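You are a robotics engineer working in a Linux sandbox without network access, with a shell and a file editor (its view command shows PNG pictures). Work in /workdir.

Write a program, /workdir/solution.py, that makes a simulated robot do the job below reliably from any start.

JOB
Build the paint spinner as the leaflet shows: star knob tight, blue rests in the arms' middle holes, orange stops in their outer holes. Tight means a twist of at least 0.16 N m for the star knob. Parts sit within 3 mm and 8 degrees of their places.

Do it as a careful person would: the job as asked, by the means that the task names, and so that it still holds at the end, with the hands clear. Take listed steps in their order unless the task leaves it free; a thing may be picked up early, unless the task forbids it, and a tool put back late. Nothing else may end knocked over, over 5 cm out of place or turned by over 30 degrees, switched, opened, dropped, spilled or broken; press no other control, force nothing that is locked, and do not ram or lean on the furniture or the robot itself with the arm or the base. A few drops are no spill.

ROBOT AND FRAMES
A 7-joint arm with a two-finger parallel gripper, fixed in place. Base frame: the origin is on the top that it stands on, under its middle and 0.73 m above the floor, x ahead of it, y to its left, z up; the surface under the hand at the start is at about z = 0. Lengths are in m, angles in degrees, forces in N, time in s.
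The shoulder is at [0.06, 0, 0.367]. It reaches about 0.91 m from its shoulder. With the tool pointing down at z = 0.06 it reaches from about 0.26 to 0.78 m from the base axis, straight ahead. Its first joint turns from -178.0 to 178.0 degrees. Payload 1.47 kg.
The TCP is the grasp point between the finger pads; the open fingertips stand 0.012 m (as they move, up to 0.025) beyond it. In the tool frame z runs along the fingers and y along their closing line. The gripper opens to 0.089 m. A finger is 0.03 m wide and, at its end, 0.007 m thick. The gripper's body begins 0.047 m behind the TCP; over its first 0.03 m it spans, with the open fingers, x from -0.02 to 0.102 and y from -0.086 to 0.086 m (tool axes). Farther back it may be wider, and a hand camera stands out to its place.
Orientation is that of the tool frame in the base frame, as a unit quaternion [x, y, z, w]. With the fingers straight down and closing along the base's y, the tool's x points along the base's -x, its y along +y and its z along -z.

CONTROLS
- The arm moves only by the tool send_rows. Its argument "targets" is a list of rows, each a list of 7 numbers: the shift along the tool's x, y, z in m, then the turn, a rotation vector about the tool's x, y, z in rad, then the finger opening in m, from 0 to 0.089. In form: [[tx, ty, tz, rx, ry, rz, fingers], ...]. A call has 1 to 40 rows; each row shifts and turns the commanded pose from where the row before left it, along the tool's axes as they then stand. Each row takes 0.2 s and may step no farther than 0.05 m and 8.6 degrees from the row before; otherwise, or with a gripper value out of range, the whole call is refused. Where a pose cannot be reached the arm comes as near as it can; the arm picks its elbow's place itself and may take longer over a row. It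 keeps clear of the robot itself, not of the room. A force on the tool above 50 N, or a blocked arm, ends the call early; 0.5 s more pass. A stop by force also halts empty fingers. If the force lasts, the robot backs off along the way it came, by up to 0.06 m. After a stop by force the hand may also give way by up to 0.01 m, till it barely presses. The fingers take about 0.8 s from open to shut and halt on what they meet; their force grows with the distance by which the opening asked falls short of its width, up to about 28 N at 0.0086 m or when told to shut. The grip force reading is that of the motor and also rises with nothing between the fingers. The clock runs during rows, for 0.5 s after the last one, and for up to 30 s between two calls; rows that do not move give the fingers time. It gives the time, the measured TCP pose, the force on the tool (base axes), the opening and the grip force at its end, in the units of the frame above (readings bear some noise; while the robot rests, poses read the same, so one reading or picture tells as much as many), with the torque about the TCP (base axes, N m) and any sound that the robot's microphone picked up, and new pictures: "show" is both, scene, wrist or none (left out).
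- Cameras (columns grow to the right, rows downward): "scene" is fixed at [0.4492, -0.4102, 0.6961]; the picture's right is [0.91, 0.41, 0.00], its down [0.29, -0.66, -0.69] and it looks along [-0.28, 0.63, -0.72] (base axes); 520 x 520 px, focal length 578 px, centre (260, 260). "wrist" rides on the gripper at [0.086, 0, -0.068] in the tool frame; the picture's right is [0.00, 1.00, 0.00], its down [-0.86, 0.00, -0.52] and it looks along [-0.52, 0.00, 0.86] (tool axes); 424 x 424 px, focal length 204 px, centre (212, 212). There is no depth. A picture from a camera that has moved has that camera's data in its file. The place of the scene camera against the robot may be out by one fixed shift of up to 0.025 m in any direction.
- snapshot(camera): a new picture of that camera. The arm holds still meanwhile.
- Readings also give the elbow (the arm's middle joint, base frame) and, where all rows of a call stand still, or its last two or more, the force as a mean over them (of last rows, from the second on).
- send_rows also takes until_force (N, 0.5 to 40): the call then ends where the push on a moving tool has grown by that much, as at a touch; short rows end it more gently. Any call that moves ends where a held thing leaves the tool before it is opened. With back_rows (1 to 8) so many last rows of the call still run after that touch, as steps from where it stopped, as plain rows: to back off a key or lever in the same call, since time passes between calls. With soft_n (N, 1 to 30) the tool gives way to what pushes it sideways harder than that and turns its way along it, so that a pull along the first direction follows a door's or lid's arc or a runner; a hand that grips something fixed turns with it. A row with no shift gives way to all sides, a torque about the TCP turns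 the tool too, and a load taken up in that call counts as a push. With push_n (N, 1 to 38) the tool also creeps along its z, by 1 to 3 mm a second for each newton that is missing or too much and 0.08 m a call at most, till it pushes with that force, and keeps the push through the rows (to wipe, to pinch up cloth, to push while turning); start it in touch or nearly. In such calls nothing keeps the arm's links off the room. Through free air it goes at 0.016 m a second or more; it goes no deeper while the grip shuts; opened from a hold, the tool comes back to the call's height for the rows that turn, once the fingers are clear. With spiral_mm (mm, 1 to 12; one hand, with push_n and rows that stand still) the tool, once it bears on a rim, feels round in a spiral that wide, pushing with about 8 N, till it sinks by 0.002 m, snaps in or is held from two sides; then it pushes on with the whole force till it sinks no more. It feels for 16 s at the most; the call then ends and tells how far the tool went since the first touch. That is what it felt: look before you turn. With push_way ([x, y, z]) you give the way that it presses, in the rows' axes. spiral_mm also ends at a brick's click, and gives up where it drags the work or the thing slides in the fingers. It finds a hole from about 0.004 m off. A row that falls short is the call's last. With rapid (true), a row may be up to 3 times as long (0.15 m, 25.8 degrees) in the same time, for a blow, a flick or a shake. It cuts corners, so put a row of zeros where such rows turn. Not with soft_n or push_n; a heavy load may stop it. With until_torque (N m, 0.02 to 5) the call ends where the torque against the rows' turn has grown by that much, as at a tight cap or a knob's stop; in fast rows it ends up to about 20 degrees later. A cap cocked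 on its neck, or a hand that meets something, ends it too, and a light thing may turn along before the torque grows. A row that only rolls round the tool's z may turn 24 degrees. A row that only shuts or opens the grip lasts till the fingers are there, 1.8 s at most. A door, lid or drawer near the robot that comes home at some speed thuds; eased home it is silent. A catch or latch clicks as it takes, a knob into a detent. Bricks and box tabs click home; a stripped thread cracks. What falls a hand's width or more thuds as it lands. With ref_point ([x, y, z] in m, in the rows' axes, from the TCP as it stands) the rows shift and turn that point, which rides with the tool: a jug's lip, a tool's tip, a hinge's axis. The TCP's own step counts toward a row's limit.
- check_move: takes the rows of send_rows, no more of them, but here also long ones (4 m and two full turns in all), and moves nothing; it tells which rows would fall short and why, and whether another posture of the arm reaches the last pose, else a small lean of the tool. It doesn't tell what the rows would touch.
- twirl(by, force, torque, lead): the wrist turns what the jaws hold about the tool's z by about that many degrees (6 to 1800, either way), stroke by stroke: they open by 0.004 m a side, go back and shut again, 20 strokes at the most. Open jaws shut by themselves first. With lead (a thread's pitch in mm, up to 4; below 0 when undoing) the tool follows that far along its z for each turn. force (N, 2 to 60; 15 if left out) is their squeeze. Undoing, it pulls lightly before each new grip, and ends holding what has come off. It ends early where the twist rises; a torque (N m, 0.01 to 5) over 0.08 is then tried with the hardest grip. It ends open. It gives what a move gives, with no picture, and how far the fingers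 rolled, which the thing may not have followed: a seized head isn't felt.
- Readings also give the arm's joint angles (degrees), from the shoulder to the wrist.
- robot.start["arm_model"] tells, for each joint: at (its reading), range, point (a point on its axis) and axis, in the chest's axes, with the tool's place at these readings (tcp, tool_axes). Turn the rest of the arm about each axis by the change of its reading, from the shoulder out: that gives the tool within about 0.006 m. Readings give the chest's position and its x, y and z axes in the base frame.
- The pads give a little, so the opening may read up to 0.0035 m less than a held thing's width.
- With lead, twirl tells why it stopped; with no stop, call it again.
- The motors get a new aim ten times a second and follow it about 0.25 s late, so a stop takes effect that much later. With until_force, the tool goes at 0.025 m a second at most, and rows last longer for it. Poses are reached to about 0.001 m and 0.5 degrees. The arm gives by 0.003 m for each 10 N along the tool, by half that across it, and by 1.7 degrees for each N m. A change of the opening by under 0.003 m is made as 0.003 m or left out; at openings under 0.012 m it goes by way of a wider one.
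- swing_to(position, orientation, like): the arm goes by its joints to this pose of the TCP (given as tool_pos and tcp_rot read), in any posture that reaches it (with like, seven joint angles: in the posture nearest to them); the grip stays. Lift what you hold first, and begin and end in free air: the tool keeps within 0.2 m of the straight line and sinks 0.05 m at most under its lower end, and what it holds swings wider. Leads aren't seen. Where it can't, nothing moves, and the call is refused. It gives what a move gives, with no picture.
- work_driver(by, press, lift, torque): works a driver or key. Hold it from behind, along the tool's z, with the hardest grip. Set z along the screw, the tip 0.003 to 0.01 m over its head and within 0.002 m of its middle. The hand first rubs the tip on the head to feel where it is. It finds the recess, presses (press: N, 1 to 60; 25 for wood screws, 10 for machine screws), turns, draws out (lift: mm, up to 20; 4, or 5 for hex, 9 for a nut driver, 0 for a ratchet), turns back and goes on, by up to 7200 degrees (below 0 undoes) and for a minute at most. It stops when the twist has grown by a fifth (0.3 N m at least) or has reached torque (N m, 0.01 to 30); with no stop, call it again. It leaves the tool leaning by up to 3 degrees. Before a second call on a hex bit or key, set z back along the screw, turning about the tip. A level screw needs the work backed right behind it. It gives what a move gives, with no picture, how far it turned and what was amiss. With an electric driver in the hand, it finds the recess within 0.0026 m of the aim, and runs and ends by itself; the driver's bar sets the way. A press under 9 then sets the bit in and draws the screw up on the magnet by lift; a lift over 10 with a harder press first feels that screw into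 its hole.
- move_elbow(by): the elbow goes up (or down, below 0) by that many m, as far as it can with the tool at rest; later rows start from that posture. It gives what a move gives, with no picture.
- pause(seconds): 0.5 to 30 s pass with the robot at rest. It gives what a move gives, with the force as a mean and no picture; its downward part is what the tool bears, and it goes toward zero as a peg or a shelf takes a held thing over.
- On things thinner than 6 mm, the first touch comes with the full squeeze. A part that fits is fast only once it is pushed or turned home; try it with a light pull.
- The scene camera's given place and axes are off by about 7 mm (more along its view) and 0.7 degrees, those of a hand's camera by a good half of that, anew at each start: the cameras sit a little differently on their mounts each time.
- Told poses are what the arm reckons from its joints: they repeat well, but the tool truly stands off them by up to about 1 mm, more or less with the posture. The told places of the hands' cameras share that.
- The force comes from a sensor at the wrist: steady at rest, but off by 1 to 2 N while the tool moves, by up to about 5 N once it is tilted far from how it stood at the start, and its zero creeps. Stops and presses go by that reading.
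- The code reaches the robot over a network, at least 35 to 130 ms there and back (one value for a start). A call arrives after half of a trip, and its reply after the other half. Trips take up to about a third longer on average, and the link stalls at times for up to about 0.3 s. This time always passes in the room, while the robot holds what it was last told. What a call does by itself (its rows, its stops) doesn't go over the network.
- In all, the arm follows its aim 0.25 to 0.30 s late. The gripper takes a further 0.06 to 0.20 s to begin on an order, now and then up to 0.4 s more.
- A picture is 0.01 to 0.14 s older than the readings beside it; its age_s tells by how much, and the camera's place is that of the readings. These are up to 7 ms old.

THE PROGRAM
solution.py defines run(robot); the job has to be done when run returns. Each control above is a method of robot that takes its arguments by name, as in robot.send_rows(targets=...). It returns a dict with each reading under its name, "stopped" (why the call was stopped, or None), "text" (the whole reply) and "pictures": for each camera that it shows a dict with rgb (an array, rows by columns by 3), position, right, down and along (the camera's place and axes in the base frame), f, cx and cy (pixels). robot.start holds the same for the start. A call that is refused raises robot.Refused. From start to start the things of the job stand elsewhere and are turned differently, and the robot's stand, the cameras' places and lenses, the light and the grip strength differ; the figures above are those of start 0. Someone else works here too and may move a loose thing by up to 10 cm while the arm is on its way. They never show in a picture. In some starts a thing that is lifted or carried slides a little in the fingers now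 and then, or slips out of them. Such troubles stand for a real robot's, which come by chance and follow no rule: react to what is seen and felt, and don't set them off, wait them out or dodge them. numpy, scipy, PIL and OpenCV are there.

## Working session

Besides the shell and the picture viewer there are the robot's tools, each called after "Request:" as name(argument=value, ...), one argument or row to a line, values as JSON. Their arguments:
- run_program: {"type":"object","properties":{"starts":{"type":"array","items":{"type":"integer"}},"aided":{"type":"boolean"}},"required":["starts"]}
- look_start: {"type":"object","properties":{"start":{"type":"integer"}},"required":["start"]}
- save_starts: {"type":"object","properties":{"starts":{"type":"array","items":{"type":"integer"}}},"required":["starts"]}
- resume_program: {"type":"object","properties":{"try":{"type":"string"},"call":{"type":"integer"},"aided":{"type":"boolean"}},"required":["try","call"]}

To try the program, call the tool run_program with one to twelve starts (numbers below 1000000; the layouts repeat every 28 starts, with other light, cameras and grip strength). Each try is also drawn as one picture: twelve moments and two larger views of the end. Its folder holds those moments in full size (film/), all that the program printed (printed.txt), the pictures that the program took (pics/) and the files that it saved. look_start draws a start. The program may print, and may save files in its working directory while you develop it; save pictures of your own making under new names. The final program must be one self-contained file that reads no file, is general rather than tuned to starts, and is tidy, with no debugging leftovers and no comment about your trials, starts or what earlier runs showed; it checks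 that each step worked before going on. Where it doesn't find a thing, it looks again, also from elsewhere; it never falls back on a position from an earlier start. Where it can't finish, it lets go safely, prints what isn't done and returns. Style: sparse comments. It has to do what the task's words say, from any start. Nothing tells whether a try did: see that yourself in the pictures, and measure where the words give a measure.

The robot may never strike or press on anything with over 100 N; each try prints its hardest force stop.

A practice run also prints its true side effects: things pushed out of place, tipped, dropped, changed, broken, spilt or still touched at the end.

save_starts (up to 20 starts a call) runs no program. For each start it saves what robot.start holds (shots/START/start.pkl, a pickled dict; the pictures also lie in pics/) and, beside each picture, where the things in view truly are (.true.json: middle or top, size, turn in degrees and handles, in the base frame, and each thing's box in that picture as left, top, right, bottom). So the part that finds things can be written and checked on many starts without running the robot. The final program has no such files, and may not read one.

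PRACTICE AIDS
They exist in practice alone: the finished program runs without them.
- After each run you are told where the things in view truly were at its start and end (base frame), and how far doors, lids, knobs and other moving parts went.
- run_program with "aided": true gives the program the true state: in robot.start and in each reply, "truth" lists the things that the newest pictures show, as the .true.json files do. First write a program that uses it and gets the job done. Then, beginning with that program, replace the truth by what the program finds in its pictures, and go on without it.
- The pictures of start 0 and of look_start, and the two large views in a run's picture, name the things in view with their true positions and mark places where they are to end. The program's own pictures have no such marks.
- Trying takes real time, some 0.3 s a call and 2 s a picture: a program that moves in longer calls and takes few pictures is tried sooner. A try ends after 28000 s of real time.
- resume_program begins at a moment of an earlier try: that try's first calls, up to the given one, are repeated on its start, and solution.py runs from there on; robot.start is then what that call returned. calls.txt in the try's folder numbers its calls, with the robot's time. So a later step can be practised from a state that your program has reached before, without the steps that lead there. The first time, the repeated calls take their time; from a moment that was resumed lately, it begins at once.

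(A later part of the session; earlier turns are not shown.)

View /workdir/pics/m.png

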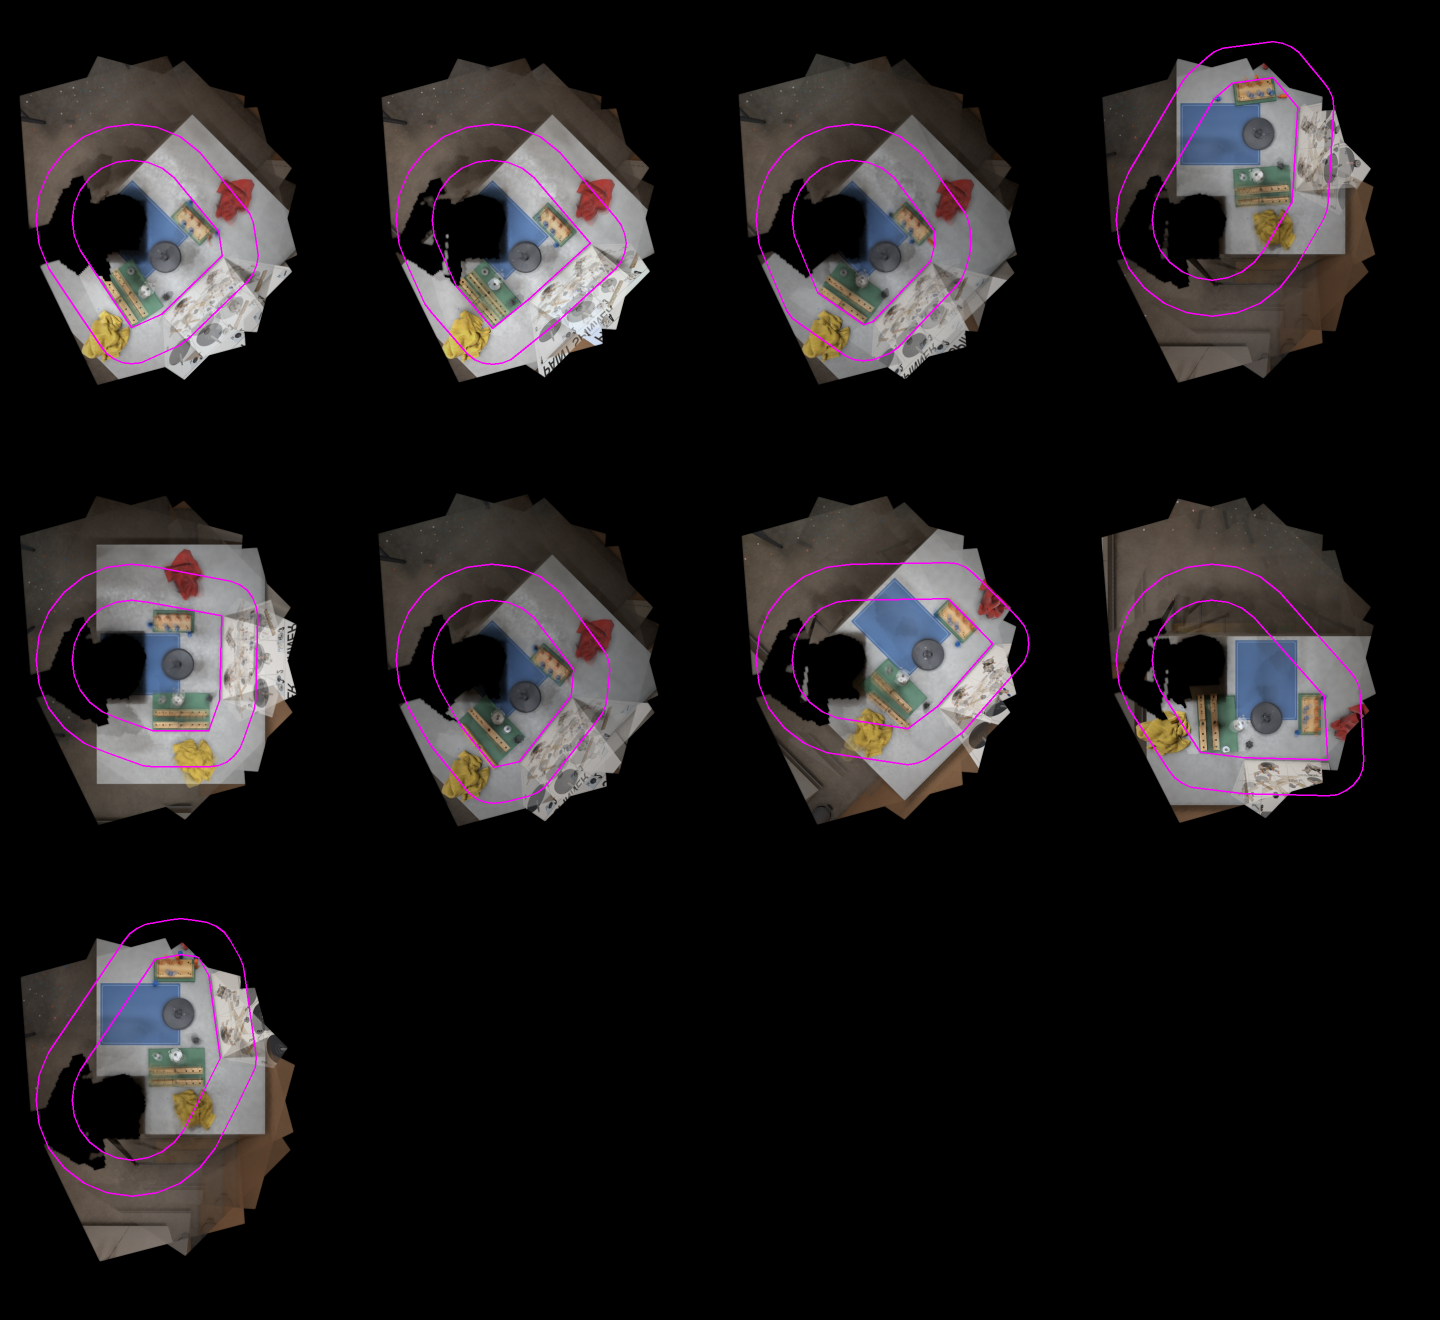

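```bash
cd /workdir && wc -l src/*.py && cat src/a_geometry.py src/b_robot.py
```

```text
   151 src/a_geometry.py
   253 src/b_robot.py
   118 src/c_shapes.py
   185 src/d_match.py
   317 src/e_find.py
   254 src/f_bench.py
   172 src/g_holds.py
   634 src/h_build.py
  2084 total
"""Builds the paint spinner: bearing, hub, two arms, star knob, four rests, four stops.

Lengths are in metres, poses are 4x4 matrices in the base frame. A part's own z is its
axis and points up once it is mounted; its origin lies in its underside.
"""
import heapq
import itertools

import cv2
import numpy as np
from scipy.spatial import ConvexHull
from scipy.spatial.transform import Rotation

X, Y, Z = np.eye(3)
rad = np.radians


class Trouble(Exception):
    """A step did not work; it may be tried again."""


# ---------------------------------------------------------------- geometry

def norm(v):
    return np.linalg.norm(v, axis=-1)


def unit(v):
    return v / np.maximum(norm(v), 1e-12)[..., None]


def heading(angle):
    return np.stack([np.cos(angle), np.sin(angle), np.zeros_like(angle)], -1)


def bearing_of(v):
    return np.arctan2(v[..., 1], v[..., 0])


def wrap(angle, period=2 * np.pi):
    return (angle + period / 2) % period - period / 2


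def grid(*axes):
    return np.array(list(itertools.product(*axes)), float).T


def pose(at=(0, 0, 0), turn=(0, 0, 0)):
    """Poses from positions and rotation vectors; leading axes broadcast."""
    at, turn = np.broadcast_arrays(np.asarray(at, float), np.asarray(turn, float))
    out = np.zeros(at.shape[:-1] + (4, 4))
    out[..., :3, :3] = Rotation.from_rotvec(turn.reshape(-1, 3).copy()).as_matrix().reshape(at.shape + (3,))
    out[..., :3, 3] = at
    out[..., 3, 3] = 1
    return out


def spin(axis, angle):
    return pose(turn=np.asarray(angle, float)[..., None] * axis)


def inverse(T):
    return np.linalg.inv(T)


def carry(T, points):
    return points @ np.swapaxes(T[..., :3, :3], -1, -2) + T[..., None, :3, 3]


def turn_of(T):
    return Rotation.from_matrix(T[..., :3, :3]).as_rotvec()


def tilt_of(T):
    return np.arccos(np.clip(T[..., 2, 2], -1, 1))


def shifted(T, by):
    out = np.array(T)
    out[..., :3, 3] += by
    return out


class Solid:
    """A box, or a cylinder about its own z, given by its middle and half sizes."""

    def __init__(self, T, half, round=False):
        self.T, self.half, self.round = T, np.array(half, float), round

    def moved(self, T):
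        return Solid(T @ self.T, self.half, self.round)

    def local(self, points):
        return (points - self.T[:3, 3]) @ self.T[:3, :3]

    def distance(self, points):
        p = self.local(points)
        if self.round:
            d = np.stack([np.hypot(p[..., 0], p[..., 1]) - self.half[0], np.abs(p[..., 2]) - self.half[2]], -1)
        else:
            d = np.abs(p) - self.half
        return norm(np.maximum(d, 0)) + np.minimum(d.max(-1), 0)

    def hides(self, points, eye, grow=0.0):
        """Whether the solid stands between each point and the eye."""
        p, half = self.local(points), self.half + grow
        d = self.local(eye) - p + 1e-12
        a, b = (-half - p) / d, (half - p) / d
        near, far = np.minimum(a, b), np.maximum(a, b)
        if self.round:
            dd = d[..., 0] ** 2 + d[..., 1] ** 2
            mid = -(p[..., 0] * d[..., 0] + p[..., 1] * d[..., 1]) / dd
            chord = mid ** 2 - (p[..., 0] ** 2 + p[..., 1] ** 2 - half[0] ** 2) / dd
            span = np.sign(chord) * np.sqrt(np.abs(chord))
            near, far = np.maximum(near[..., 2], mid - span), np.minimum(far[..., 2], mid + span)
        else:
            near, far = near.max(-1), far.min(-1)
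        return np.maximum(near, 0) < np.minimum(far, 1)


def box(low, high):
    low, high = np.array(low, float), np.array(high, float)
    return Solid(pose((low + high) / 2), (high - low) / 2)


def cylinder(radius, z0, z1, x=0.0, y=0.0):
    return Solid(pose((x, y, (z0 + z1) / 2)), (radius, radius, (z1 - z0) / 2), round=True)


def balls(start, end, radius, count):
    return np.c_[np.linspace(start, end, count), np.broadcast_to(radius, count)]


def clearance(spheres, solids, horizon=0.05):
    """Least gap of each set of spheres (sets, n, 4) to the solids, as far as the horizon."""
    gap = np.full(len(spheres), horizon)
    if spheres.size:
        middle = spheres[..., :3].mean(1)
        size = (norm(spheres[..., :3] - middle[:, None]) + spheres[..., 3]).max(1)
        for solid in solids:
            near = solid.distance(middle) - size < gap
            if near.any():
                gap[near] = np.minimum(gap[near], (solid.distance(spheres[near, :, :3]) - spheres[near, :, 3]).min(1))
    return gap


def carry_balls(T, spheres):
    points = carry(T, spheres[:, :3])
    return np.concatenate([points, np.broadcast_to(spheres[:, 3:], points.shape[:-1] + (1,))], -1)


# ---------------------------------------------------------------- the robot's own shape

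JOINT_POINTS = np.array([[0.06, 0, 0.367], [0.06, 0, 0.367], [0.06, 0, 0.66], [0.1125, 0, 0.66],
                         [0.035, 0, 1.0025], [0.035, 0, 1.0025], [-0.041, 0, 1.0995]])
JOINT_AXES = (2, 1, 2, 1, 2, 1, 2)
JOINT_LOW = rad([-170, -112, -170, 30, -170, -90, -168])
JOINT_HIGH = rad([170, 114, 170, 179.5, 170, 125, 168])
FLANGE_TO_TCP = pose((0, 0, 0.1498), Z * np.pi)
SHOULDER = JOINT_POINTS[0] * (1, 1, 0)
LINKS = {2: balls((0, 0, -0.1), (0.045, 0, 0), 0.062, 3),
         4: np.r_[balls((0, 0, -0.27), (0, 0, -0.07), 0.052, 5), [[0, 0, 0, 0.058]]],
         6: balls((0, 0, -0.11), (0, 0, 0), 0.042, 4)}
PLATE = box((-0.132, -0.13, 0.064), (0.149, 0.222, 0.101))
STAND = [PLATE, cylinder(0.135, 0, 0.07), cylinder(0.064, 0.1, 0.42, x=0.06), cylinder(0.03, 0.1, 1.2, -0.092, 0.17)]
TABLE = box((-2, -2, -1), (2, 2, 0))
CAMERA = pose((0.0865, 0, -0.0678), Y * rad(-31.1)) @ spin(Z, np.pi / 2)
OPEN = 0.088


def fingertip(opening):
    """How far the fingertips stand beyond the TCP; they swing forward as they close."""
    return np.sqrt(0.055 ** 2 - (opening / 2 - 0.009) ** 2) - 0.030


def finger_balls(opening):
    tip, parts = fingertip(opening), []
    for side in (-1, 1):
        for back, radius in ((0.0015, 0.0015), (0.0035, 0.0035), (0.011, 0.004), (0.021, 0.006), (0.033, 0.007)):
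            y, x = side * (opening / 2 + max(radius, 0.003)), 0.0155 - radius
            parts.append(balls((-x, y, tip - back), (x, y, tip - back), radius, 4 if back < 0.02 else 3))
    return np.concatenate(parts)


def hand_balls(opening):
    tip = fingertip(opening)
    parts = [balls((0, 0, -0.125), (0, 0, -0.1), (0.045, 0.036), 2),
             balls((-0.042, 0, -0.125), (-0.042, 0, -0.105), 0.02, 2),
             balls((0.05, 0, -0.125), (0.07, 0, -0.1), 0.012, 2), [[0.09, 0, -0.077, 0.025]]]
    for side in (-1, 1):
        parts += [balls((0, side * 0.029, -0.105), (0, side * 0.029, -0.072), (0.03, 0.026), 2),
                  balls((0, side * (opening / 2 + 0.012), tip - 0.046), (0, side * (opening / 2 + 0.027), tip - 0.064),
                        (0.012, 0.015), 2),
                  [[0, side * (opening / 4 + 0.042), tip - 0.085, 0.013]]]
    return np.concatenate(parts)


def hand_solids(opening):
    tip, solids = fingertip(opening), [box((-0.024, -0.056, -0.15), (0.024, 0.056, -0.047))]
    for side in (-1, 1):
        for wide, thick, ahead, behind in ((0.0155, 0.008, 0, 0.02), (0.0155, 0.014, 0.012, 0.042), (0.014, 0.04, 0.04, 0.08)):
            low, high = sorted((side * opening / 2, side * (opening / 2 + thick)))
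            solids.append(box((-wide, low, tip - behind), (wide, high, tip - ahead)))
    return solids


def link_frames(q):
    """Frames of the seven links for postures (n, 7)."""
    frames, T = [], np.eye(4)
    cos, sin = np.cos(q), np.sin(q)
    for i, axis in enumerate(JOINT_AXES):
        step = np.tile(np.eye(4), (len(q), 1, 1))
        a, b = (0, 1) if axis == 2 else (2, 0)
        step[:, a, a] = step[:, b, b] = cos[:, i]
        step[:, b, a], step[:, a, b] = sin[:, i], -sin[:, i]
        step[:, :3, 3] = JOINT_POINTS[i] - (JOINT_POINTS[i - 1] if i else 0)
        T = T @ step
        frames.append(T)
    return frames


def tool_pose(q):
    return link_frames(q)[-1] @ FLANGE_TO_TCP


def link_balls(q):
    frames = link_frames(q)
    return np.concatenate([carry_balls(frames[i], spheres) for i, spheres in LINKS.items()], 1)


def postures(goals, seed=None):
    """Elbow-up postures for tool poses (n, 4, 4), and whether each is reached."""
    if seed is None:
        swing = bearing_of(goals[:, :3, 3] - 0.25 * goals[:, :3, 2] - SHOULDER)
        q = np.tile([0, 0.2, 0, 2.3, 0, 0.7, 0], (len(goals), 1))
        q[:, 0] = swing
        q[:, 6] = wrap(swing - bearing_of(goals[:, :3, 1]) - np.pi / 2)
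    else:
        q = np.array(np.broadcast_to(seed, (len(goals), 7)))
    rounds = 30 if seed is None else 12
    for k in range(rounds):
        frames = link_frames(q)
        T = frames[-1] @ FLANGE_TO_TCP
        miss = np.c_[goals[:, :3, 3] - T[:, :3, 3], 0.3 * turn_of(goals @ np.swapaxes(T, 1, 2))]
        axes = np.stack([f[:, :3, a] for f, a in zip(frames, JOINT_AXES)], 1)
        levers = T[:, None, :3, 3] - np.stack([f[:, :3, 3] for f in frames], 1)
        Jt = np.concatenate([np.cross(axes, levers), 0.3 * axes], 2)
        J = np.swapaxes(Jt, 1, 2)
        pull = -q * (0, 0, 0.5, 0, 0.15, 0, 0) * (seed is None and k < rounds - 5)
        rest = miss[..., None] - J @ pull[..., None]
        step = pull + (Jt @ np.linalg.solve(J @ Jt + 1e-4 * np.eye(6), rest))[..., 0]
        q += step * np.minimum(1, 0.4 / (np.abs(step).max(1, keepdims=True) + 1e-9))
        if seed is None:
            q[:, 6] = wrap(q[:, 6])
        q[:, :6] = np.clip(q[:, :6], JOINT_LOW[:6], JOINT_HIGH[:6])
    return q, (norm(miss) < 5e-4) & (np.abs(q[:, 6]) < JOINT_HIGH[6])


def strain(q):
    """A cost that grows toward the joints' ends and with a twisted elbow or wrist."""
    near = np.maximum(0, 1 - np.minimum(q - JOINT_LOW, JOINT_HIGH - q) / rad([20, 20, 20, 6, 20, 20, 45]))
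    return (near ** 2).sum(-1) + 0.4 * q[..., 2] ** 2 + 0.15 * q[..., 4] ** 2 + 0.03 * q[..., 6] ** 2


def pointing_down(at, azimuth, lean=0.0):
    """Tool poses with the camera toward the azimuth; a positive lean lifts the camera's side."""
    return pose(at, np.asarray(azimuth, float)[..., None] * Z) @ spin(X, np.pi) @ spin(Y, lean)


# ---------------------------------------------------------------- moving

class Arm:
    """Moves the robot; `room` is a function that lists the solids to keep clear of."""

    def __init__(self, robot, room):
        self.robot, self.room = robot, room
        self.order = OPEN
        self.load = np.zeros((0, 4))
        self.note(robot.start)

    def note(self, reply):
        self.reply = reply
        self.T = pose(reply["tool_pos"], Rotation.from_quat(reply["tcp_rot"]).as_rotvec())
        self.q = rad(reply["joint angles"])
        self.opening = reply["width"]
        return reply

    def rows_to(self, goal, start=None, stride=0.045):
        start = self.T if start is None else start
        shift, turn = goal[:3, 3] - start[:3, 3], turn_of(inverse(start) @ goal)
        count = int(max(1, np.ceil(norm(shift) / stride), np.ceil(norm(turn) / rad(8))))
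        return [[*((start @ pose(turn=turn * i / count))[:3, :3].T @ shift / count).tolist(),
                 *(turn / count).tolist(), self.order] for i in range(count)]

    def send(self, rows, **options):
        return self.note(self.robot.send_rows(targets=rows, **options))

    def line(self, goal, stride=0.045, **options):
        """A straight move; returns why it stopped early, or None."""
        return self.send(self.rows_to(goal, stride=stride)[:40], **options)["stopped"]

    def miss(self, goal):
        return norm(goal[:3, 3] - self.T[:3, 3]) + 0.03 * norm(turn_of(inverse(self.T) @ goal))

    def rows_through(self, goals):
        return [row for start, goal in zip([self.T, *goals], goals) for row in self.rows_to(goal, start)][:40]

    def can_follow(self, goals):
        return "would fall short" not in self.robot.check_move(targets=self.rows_through(goals))["text"]

    def fingers(self, opening):
        self.order = float(np.clip(opening, 0, OPEN))
        self.send([[0, 0, 0, 0, 0, 0, self.order]])

    def gaps(self, q, opening=None, load=None, solids=None):
        """Least gap of arm, hand and load to the room, for each posture."""
        opening = self.opening if opening is None else opening
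        solids = STAND + [TABLE] + (self.room() if solids is None else solids)
        hand = np.concatenate([finger_balls(opening), hand_balls(opening), self.load if load is None else load])
        return np.minimum(clearance(carry_balls(tool_pose(q), hand), solids), clearance(link_balls(q)[:, 3:], solids))

    def free_way(self, a, b, margin):
        count = int(np.abs(b - a).max() / rad(2.5)) + 2
        gaps = self.gaps(np.linspace(a, b, count))
        ramp = np.linspace(0, 0.003 * count, count)
        return np.all(gaps >= np.minimum(margin, np.minimum(gaps[0] + ramp, gaps[-1] + ramp[::-1])) - 0.002)

    def route(self, goal, margin, refused=()):
        """The shortest chain of clear joint moves to the goal that has no leg like a refused one."""
        nodes = [self.q, goal]
        for q in (self.q, goal):
            T = tool_pose(q[None])[0]
            inward = unit((SHOULDER - T[:3, 3]) * (1, 1, 0))
            ways = np.array([Z * 0.05, Z * 0.12, Z * 0.22, Z * 0.12 + inward * 0.1, -T[:3, 2] * 0.08])
            above, reached = postures(shifted(np.tile(T, (len(ways), 1, 1)), ways), q)
            nodes += list(above[reached]) + [np.r_[q[0], rad([-18, 0, 125, 0, 74]), q[6]]]
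        queue, done = [(0.0, [0])], set()
        while queue:
            cost, path = heapq.heappop(queue)
            if path[-1] in done or (len(path) > 1 and not self.free_way(nodes[path[-2]], nodes[path[-1]], margin)):
                continue
            if path[-1] == 1:
                return [nodes[i] for i in path[1:]]
            done.add(path[-1])
            for i in set(range(len(nodes))) - done:
                leg = np.array([nodes[path[-1]], nodes[i]])
                if all(norm(leg - other).sum() > 0.4 * norm(other[1] - other[0]) for other in refused):
                    heapq.heappush(queue, (cost + 0.5 + norm(leg[1] - leg[0]), path + [i]))
        return None

    def swing(self, goal):
        """One joint move; tells whether the robot took it."""
        for q in np.linspace(self.q, goal, int(abs(goal - self.q)[0] / rad(100)) + 2)[1:]:
            T = tool_pose(q[None])[0]
            try:
                self.note(self.robot.swing_to(position=T[:3, 3].tolist(), like=np.degrees(q).tolist(),
                                              orientation=Rotation.from_matrix(T[:3, :3]).as_quat().tolist()))
            except self.robot.Refused:
                return False
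            if self.reply["stopped"] or self.miss(T) > 0.01:
                raise Trouble(f"the arm stopped on its way: {self.reply['stopped']}")
        return True

    def travel(self, goal):
        """Goes to a posture through free air; tells whether there was a way."""
        refused = []
        while len(refused) < 4 and (route := self.route(goal, 0.025, refused) or self.route(goal, 0.012, refused)):
            barred = next((q for q in route if not self.swing(q)), None)
            if barred is None:
                return True
            refused.append(np.array([self.q, barred]))
        return False

    def go(self, goal, stride=0.03):
        """A short straight move through free air that must arrive."""
        for _ in range(2):
            stopped = self.line(goal, stride)
            if stopped:
                raise Trouble(f"the arm stopped on its way: {stopped}")
            if self.miss(goal) < 0.008:
                return
        raise Trouble("the arm fell short")

    def settle(self, goal, within):
        for _ in range(4):
            if norm(goal[:3, 3] - self.T[:3, 3]) > within:
                self.go(goal)

    def twirl(self, by, **options):
        """Starts with the last joint off its middle, so that the strokes keep away from its ends."""
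        self.line(self.T @ spin(Z, np.sign(by) * rad(45) - self.q[6]))
        reply = self.note(self.robot.twirl(by=by, lead=np.sign(by) * 1.25, **options))
        self.order = min(self.opening, OPEN)
        return reply["stopped"] or ""

    def feel(self, goal, stride, force, **options):
        """A slow straight move that ends at a touch; tells whether it touched."""
        for _ in range(int(norm(goal[:3, 3] - self.T[:3, 3]) / (36 * stride))):
            part = shifted(self.T, unit(goal[:3, 3] - self.T[:3, 3]) * 36 * stride)
            if self.line(part, stride, until_force=force, **options):
                return True
        return bool(self.line(goal, stride, until_force=force, **options))
```

```bash
cd /workdir && cat src/f_bench.py
```

```text
# ---------------------------------------------------------------- keeping track of the table

STOCK = {FOOT: 1, PARTS_BOARD: 1, PEG_BOARD: 1, ARM: 2, HUB: 1, REST: 4, STOP: 4, KNOB: 1, BEARING: 1}
UNSEEN = [box((-2, -2, 0), (2, 2, 0.275))]  # the room that is kept for things not yet found
SMALL_THINGS = box((-2, -2, 0), (2, 2, 0.05))


class Moved(Trouble):
    """The table is no longer as it was last seen."""


class Bench:
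    """What is known of the things on the table, and the looking that keeps it true."""

    def __init__(self, robot):
        self.robot, self.arm = robot, Arm(robot, self.room)
        self.lens, self.mount, self.balance = robot.start["pictures"]["wrist"], CAMERA.copy(), None
        self.things, self.refuted, self.leaflet, self.cloths = [], [], UNSEEN, []
        self.held, self.grip = None, np.eye(4)
        self.surveys, self.calibrated = 0, False

    def room(self, *but):
        return self.leaflet + self.cloths + solids_of(self.things, self.held, *but)

    def blockers(self, *but):
        return STAND + self.leaflet + solids_of(self.things, *but)

    def all(self, shape):
        return [thing for thing in self.things if thing.shape is shape]

    def mounted(self, *shapes):
        return [thing for thing in self.things if thing.base and (thing.shape in shapes or not shapes)]

    @property
    def foot(self):
        if not self.all(FOOT):
            raise Moved("the foot is not to be seen")
        return self.all(FOOT)[0]

    def move(self, thing, T):
        """Notes a thing's new pose; what rides on it goes along."""
        for rider in self.things:
            if rider.base is thing:
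                self.move(rider, T @ inverse(thing.T) @ rider.T)
        thing.T = T

    def shoot(self):
        if self.held:
            self.held.T = self.arm.T @ self.grip
        return self.robot.snapshot(camera="wrist")["pictures"]["wrist"], self.arm.T, self.arm.opening

    def view(self):
        return View(*self.shoot(), self.mount, self.balance)

    def look_at(self, thing, earlier=(), distance=0.17):
        """A view of a thing from another side than the earlier ones; None if there is no place to look from."""
        target, axis = thing.middle, thing.T[:3, 2]
        probes = carry(thing.T, thing.shape.points[::len(thing.shape.points) // 24]) * (1, 1, 0) + Z * target[2] * 1.4
        turn, lean, u, v, far = grid(rad(np.arange(-160, 161, 40)), (0, -0.3, 0.35), (0, -0.45, 0.45), (-0.4, -0.05), (1, 1.3, 1.7))
        tools = pointing_down((0, 0, 0), bearing_of(target - SHOULDER) + turn, lean)
        cameras = tools @ self.mount
        rays = np.einsum("nij,nj->ni", cameras[:, :3, :3], unit(np.c_[u, v, np.ones_like(u)]))
        tools = shifted(tools, target - (distance * far)[:, None] * rays - cameras[:, :3, 3])
        slant = np.arccos(-rays[:, 2])
        cost = 3 * (far - 1) + np.abs(u) + 4 * np.abs(slant - rad(28))
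        for view in earlier:
            cost += 6 * np.maximum(0, rad(48) - np.arccos(np.clip(rays @ unit(target - view.camera[:3, 3]), -1, 1)))
        if abs(axis[2]) < 0.9:
            cost += 3 * np.abs(rays @ axis)
        hand = np.concatenate([finger_balls(self.arm.opening), hand_balls(self.arm.opening), self.arm.load])
        clear = np.flatnonzero(clearance(carry_balls(tools, hand), STAND + [TABLE] + self.room()) > 0.022)
        order = clear[np.argsort(cost[clear])][:160]
        q, reached = postures(tools[order])
        cost = np.where(reached & (self.arm.gaps(q) > 0.02), cost[order] + strain(q) + 0.3 * norm(q - self.arm.q), np.inf)
        best, blockers = np.argsort(cost)[:40], self.blockers(thing, self.held, *self.mounted())
        for i in best:
            sight = Sight(self.lens, tools[order[i]], self.arm.opening, self.mount)
            sight.hand += [solid.moved(sight.tool @ self.grip) for solid in self.held.shape.solids] if self.held else []
            cost[i] += 8 * (1 - sight.sees(probes, blockers).mean())
        for i in best[np.argsort(cost[best])][:6]:
            if np.isfinite(cost[i]) and self.arm.travel(q[i]):
                return self.view()
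        return None

    def look_round(self, thing, count, distance, earlier=()):
        views = []
        for _ in range(count):
            views += filter(None, [self.look_at(thing, [*earlier, *views], distance)])
        return views

    def survey(self):
        """Pictures of the whole table from above; each survey takes them from other places."""
        reach, lean, shift = ((0.39, 20, 0), (0.33, 5, 15), (0.48, 25, -12))[self.surveys % 3]
        self.surveys += 1
        azimuths, shots = rad(np.arange(-105, 106, 30) + shift), []
        for azimuth in azimuths[::-1] if self.arm.q[0] > 0 else azimuths:
            q, reached = postures(pointing_down(SHOULDER + reach * heading(azimuth) + Z * 0.35, azimuth, rad(lean))[None])
            if reached[0] and self.arm.gaps(q)[0] > 0.03 and self.arm.travel(q[0]):
                if self.arm.order < OPEN:
                    self.arm.fingers(OPEN)
                shots.append(self.shoot())
        if not shots:
            raise Trouble("no place to look at the table from")
        if self.balance is None:
            self.balance = grey_balance([picture for picture, _, _ in shots])
        return [View(*shot, self.mount, self.balance) for shot in shots]

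    def learn_room(self, views):
        """Finds the leaflet and the large things, and with them how the camera sits."""
        while self.leaflet is UNSEEN:
            self.leaflet = find_leaflet(views, STAND) or (UNSEEN if self.surveys % 3 else [])
            views += self.survey() if self.leaflet is UNSEEN else []
        self.things = []
        self.find_things((*GROUNDED, ARM), views)
        self.learn_camera(views)

    def forget_moved(self, views):
        self.find_foot(Plan(views, STAND + self.leaflet))
        self.things = [thing for thing in self.things if thing.base or thing is self.foot or not self.gone(thing, views)]

    def find_things(self, shapes, views):
        plan = Plan(views, STAND + self.leaflet)
        self.cloths = find_cloths(plan)
        for shape in shapes:
            missing = STOCK[shape] - len(self.all(shape))
            if missing > 0:
                self.things += discover(shape, plan, self.things, STAND + self.leaflet, missing, self.refuted)

    def gone(self, thing, views):
        views, blockers = clearest(views, thing.middle, STAND + self.leaflet), self.blockers(thing)
        T = refine(thing.shape, thing.T[None], views, blockers, stiffness(0.001, 0.01), (3, 2, 2))[0]
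        if thing.sure and self.showing(thing, thing.T, views)[1].sum() < 40:
            return False
        return norm(T[:3, 3] - thing.T[:3, 3]) > 0.003 or agreement(thing.shape, T, views, blockers) < 0.35

    def learn_camera(self, survey):
        """Finds how the camera truly sits on the hand, from close views of the arms and the foot."""
        calibrate(self.mount, self.things, survey, STAND + self.leaflet, (8, 8, 6, 5, 4, 4, 3, 3, 2, 2))
        self.cloths.append(SMALL_THINGS)
        views = []
        for thing, count in [(arm, 3) for arm in self.all(ARM)] + [(self.foot, 2)]:
            own = self.look_round(thing, count, 0.2, views[-1:])
            T, score = self.identify(thing, own) if own else (None, 0)
            thing.T, views = T if score > 0.35 else thing.T, views + own
        calibrate(self.mount, self.things, survey + views, STAND + self.leaflet, (4, 3, 3, 2, 2, 1.5, 1.5))
        self.leaflet, self.calibrated = find_leaflet(survey, STAND) or self.leaflet, True

    def identify(self, thing, views):
        """The best pose and its agreement, searched round the place where a thing is thought to be."""
        shape, found = thing.shape, []
        for offset in np.r_[[0 * Z], np.eye(3), -np.eye(3)] * 0.008:
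            at = pose(thing.middle + offset, Z * bearing_of(thing.T[:3, 0]))
            found.append(identify(shape, at @ attitudes(shape) @ pose(-shape.middle), views, self.blockers(thing)))
            if found[-1][1] > 0.45:
                break
        return max(found, key=lambda entry: entry[1])

    def showing(self, thing, T, views):
        """For each view, the length of a thing's edges that it bears out, and the length that should show."""
        return np.array([Match(thing.shape, T[None], view, self.blockers(thing), 2).totals(1)[:, 0] for view in views]).T

    def bears_out(self, thing, T, views, least):
        """Whether each view that shows enough of a thing agrees with the pose; None if none shows enough."""
        borne, due = self.showing(thing, T, views)
        return bool(np.all((borne > least * due)[due > 25])) if due.max() > 25 else None

    def locate(self, thing):
        """Measures a loose thing's pose from close by, and its neighbours' with it."""
        distance = 0.21 if thing.shape is ARM else 0.16
        views = self.look_round(thing, 1, distance)
        for enough in (0.5, 0.42, 0.34) if views else ():
            views += self.look_round(thing, 1, distance, views)
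            T, score = self.identify(thing, views[-3:])
            if score > 0.3:
                thing.T = T
            if score > enough and self.bears_out(thing, T, views[-3:], 0.22) and (len(views) > 2 or abs(T[2, 2]) > 0.999):
                thing.sure = True
                return self.check_neighbours(thing, views[-3:])
            if score < 0.2:
                break
        self.refute(thing)
        raise Moved(f"the {thing.shape.name} is not where it was")

    def refute(self, thing):
        self.things.remove(thing)
        self.refuted.append(thing)

    def check_neighbours(self, thing, views):
        for other in self.things:
            gap = min(solid.distance(thing.middle) for solid in other.solids)
            if other is not thing and other.shape is not FOOT and not other.base and gap < 0.09:
                belief = stiffness(0.002, (0.003, 0.003, 0.02) if other.shape in GROUNDED else 0.03)
                T = refine(other.shape, other.T[None], views, self.blockers(other), belief, (4, 3, 2))[0]
                if self.bears_out(other, T, views, 0.25):
                    other.T = T

    def confirm(self, thing):
        """Checks with one more picture that a thing is still in its place."""
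        view = self.view()
        belief = stiffness(0.0008, (0.004, 0.004, 0.01))
        T = refine(thing.shape, thing.T[None], [view], self.blockers(thing), belief, (3, 2, 2))[0]
        if self.bears_out(thing, T, [view], 0.2) is False or norm(T[:3, 3] - thing.T[:3, 3]) > 0.0025:
            raise Trouble(f"the {thing.shape.name} has shifted")
        self.move(thing, T)

    def find_foot(self, plan):
        for found in discover(FOOT, plan, [], STAND + self.leaflet, 1):
            self.move(self.foot, pose(found.T[:3, 3] - self.foot.T[:3, 3]) @ self.foot.T)
            self.follow_spinner(plan.views, 0.002)

    def follow_spinner(self, views, spread):
        """Fits the foot, and the rotor's turn and tilt, to fresh views; tells whether they bear it out."""
        foot = self.foot
        start = pose(foot.T[:3, 3] * (1, 1, 0))
        T = refine(FOOT, start[None], views, self.blockers(foot), stiffness((spread, spread, 0.0007), 1e-3), (5, 4, 3, 2, 2))[0]
        if self.bears_out(foot, T, views[-1:], 0.15) is False:
            return False
        self.move(foot, pose(T[:3, 3] - foot.T[:3, 3]) @ foot.T)
        rotor = sorted(self.mounted(ARM) or self.mounted(HUB), key=lambda thing: -self.showing(thing, thing.T, views)[1].sum())
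        return all([self.follow_rotor(thing, views, thing is rotor[0]) for thing in rotor][:1])

    def follow_rotor(self, thing, views, leads):
        """Fits the hub or an arm on the spindle; the one that leads takes the whole rotor along."""
        shape, belief = thing.shape, stiffness(0.0006, (0.025, 0.025, 0.1))
        start = shifted(thing.T, self.foot.T[:3, 3] + Z * SEAT[shape] + shape.middle - thing.middle)
        poses = refine(shape, start[None], views, self.blockers(thing), belief, (6, 4, 3, 2, 2))
        scores = judge(shape, poses, views, self.blockers(thing))[0]
        if leads and scores[0] < (0.45 if shape is ARM else 1):
            blockers = self.blockers(thing, *self.mounted(ARM, REST, STOP))
            span = 90 if len(self.mounted(ARM)) == 1 else 45
            starts = nudged(shape, start, np.outer(rad(np.arange(-span, span + 1, 3 if shape is ARM else 10)), np.eye(6)[5]))
            turned = refine(shape, starts, views, blockers, belief, (6, 4, 3, 2, 2))
            turned_scores, turned_merits = judge(shape, turned, views, blockers)
            if turned_scores[turned_merits.argmax()] > scores[0] + 0.04:
                poses, scores = turned[[turned_merits.argmax()]], turned_scores[[turned_merits.argmax()]]
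        if scores[0] < 0.25:
            return self.bears_out(thing, start, views, 0.25) is not False
        moving = self.mounted(HUB)[0] if leads else thing
        self.move(moving, poses[0] @ inverse(thing.T) @ moving.T)
        return True

    def measure_spinner(self, part=None):
        """Looks at the foot and what is on it from two sides; returns the views."""
        for distance in (0.2, 0.22, 0.3):
            views = self.look_round(part or self.foot, 2, distance)
            if not views:
                continue
            if self.follow_spinner(views, 0.003) and self.bears_out(self.foot, self.foot.T, views, 0.15):
                return views
            centre = self.foot.T[:2, 3]
            self.find_foot(Plan(views[-1:], STAND + self.leaflet, centre - 0.25, centre + 0.25))
        raise Moved("the foot is not where it was")
```

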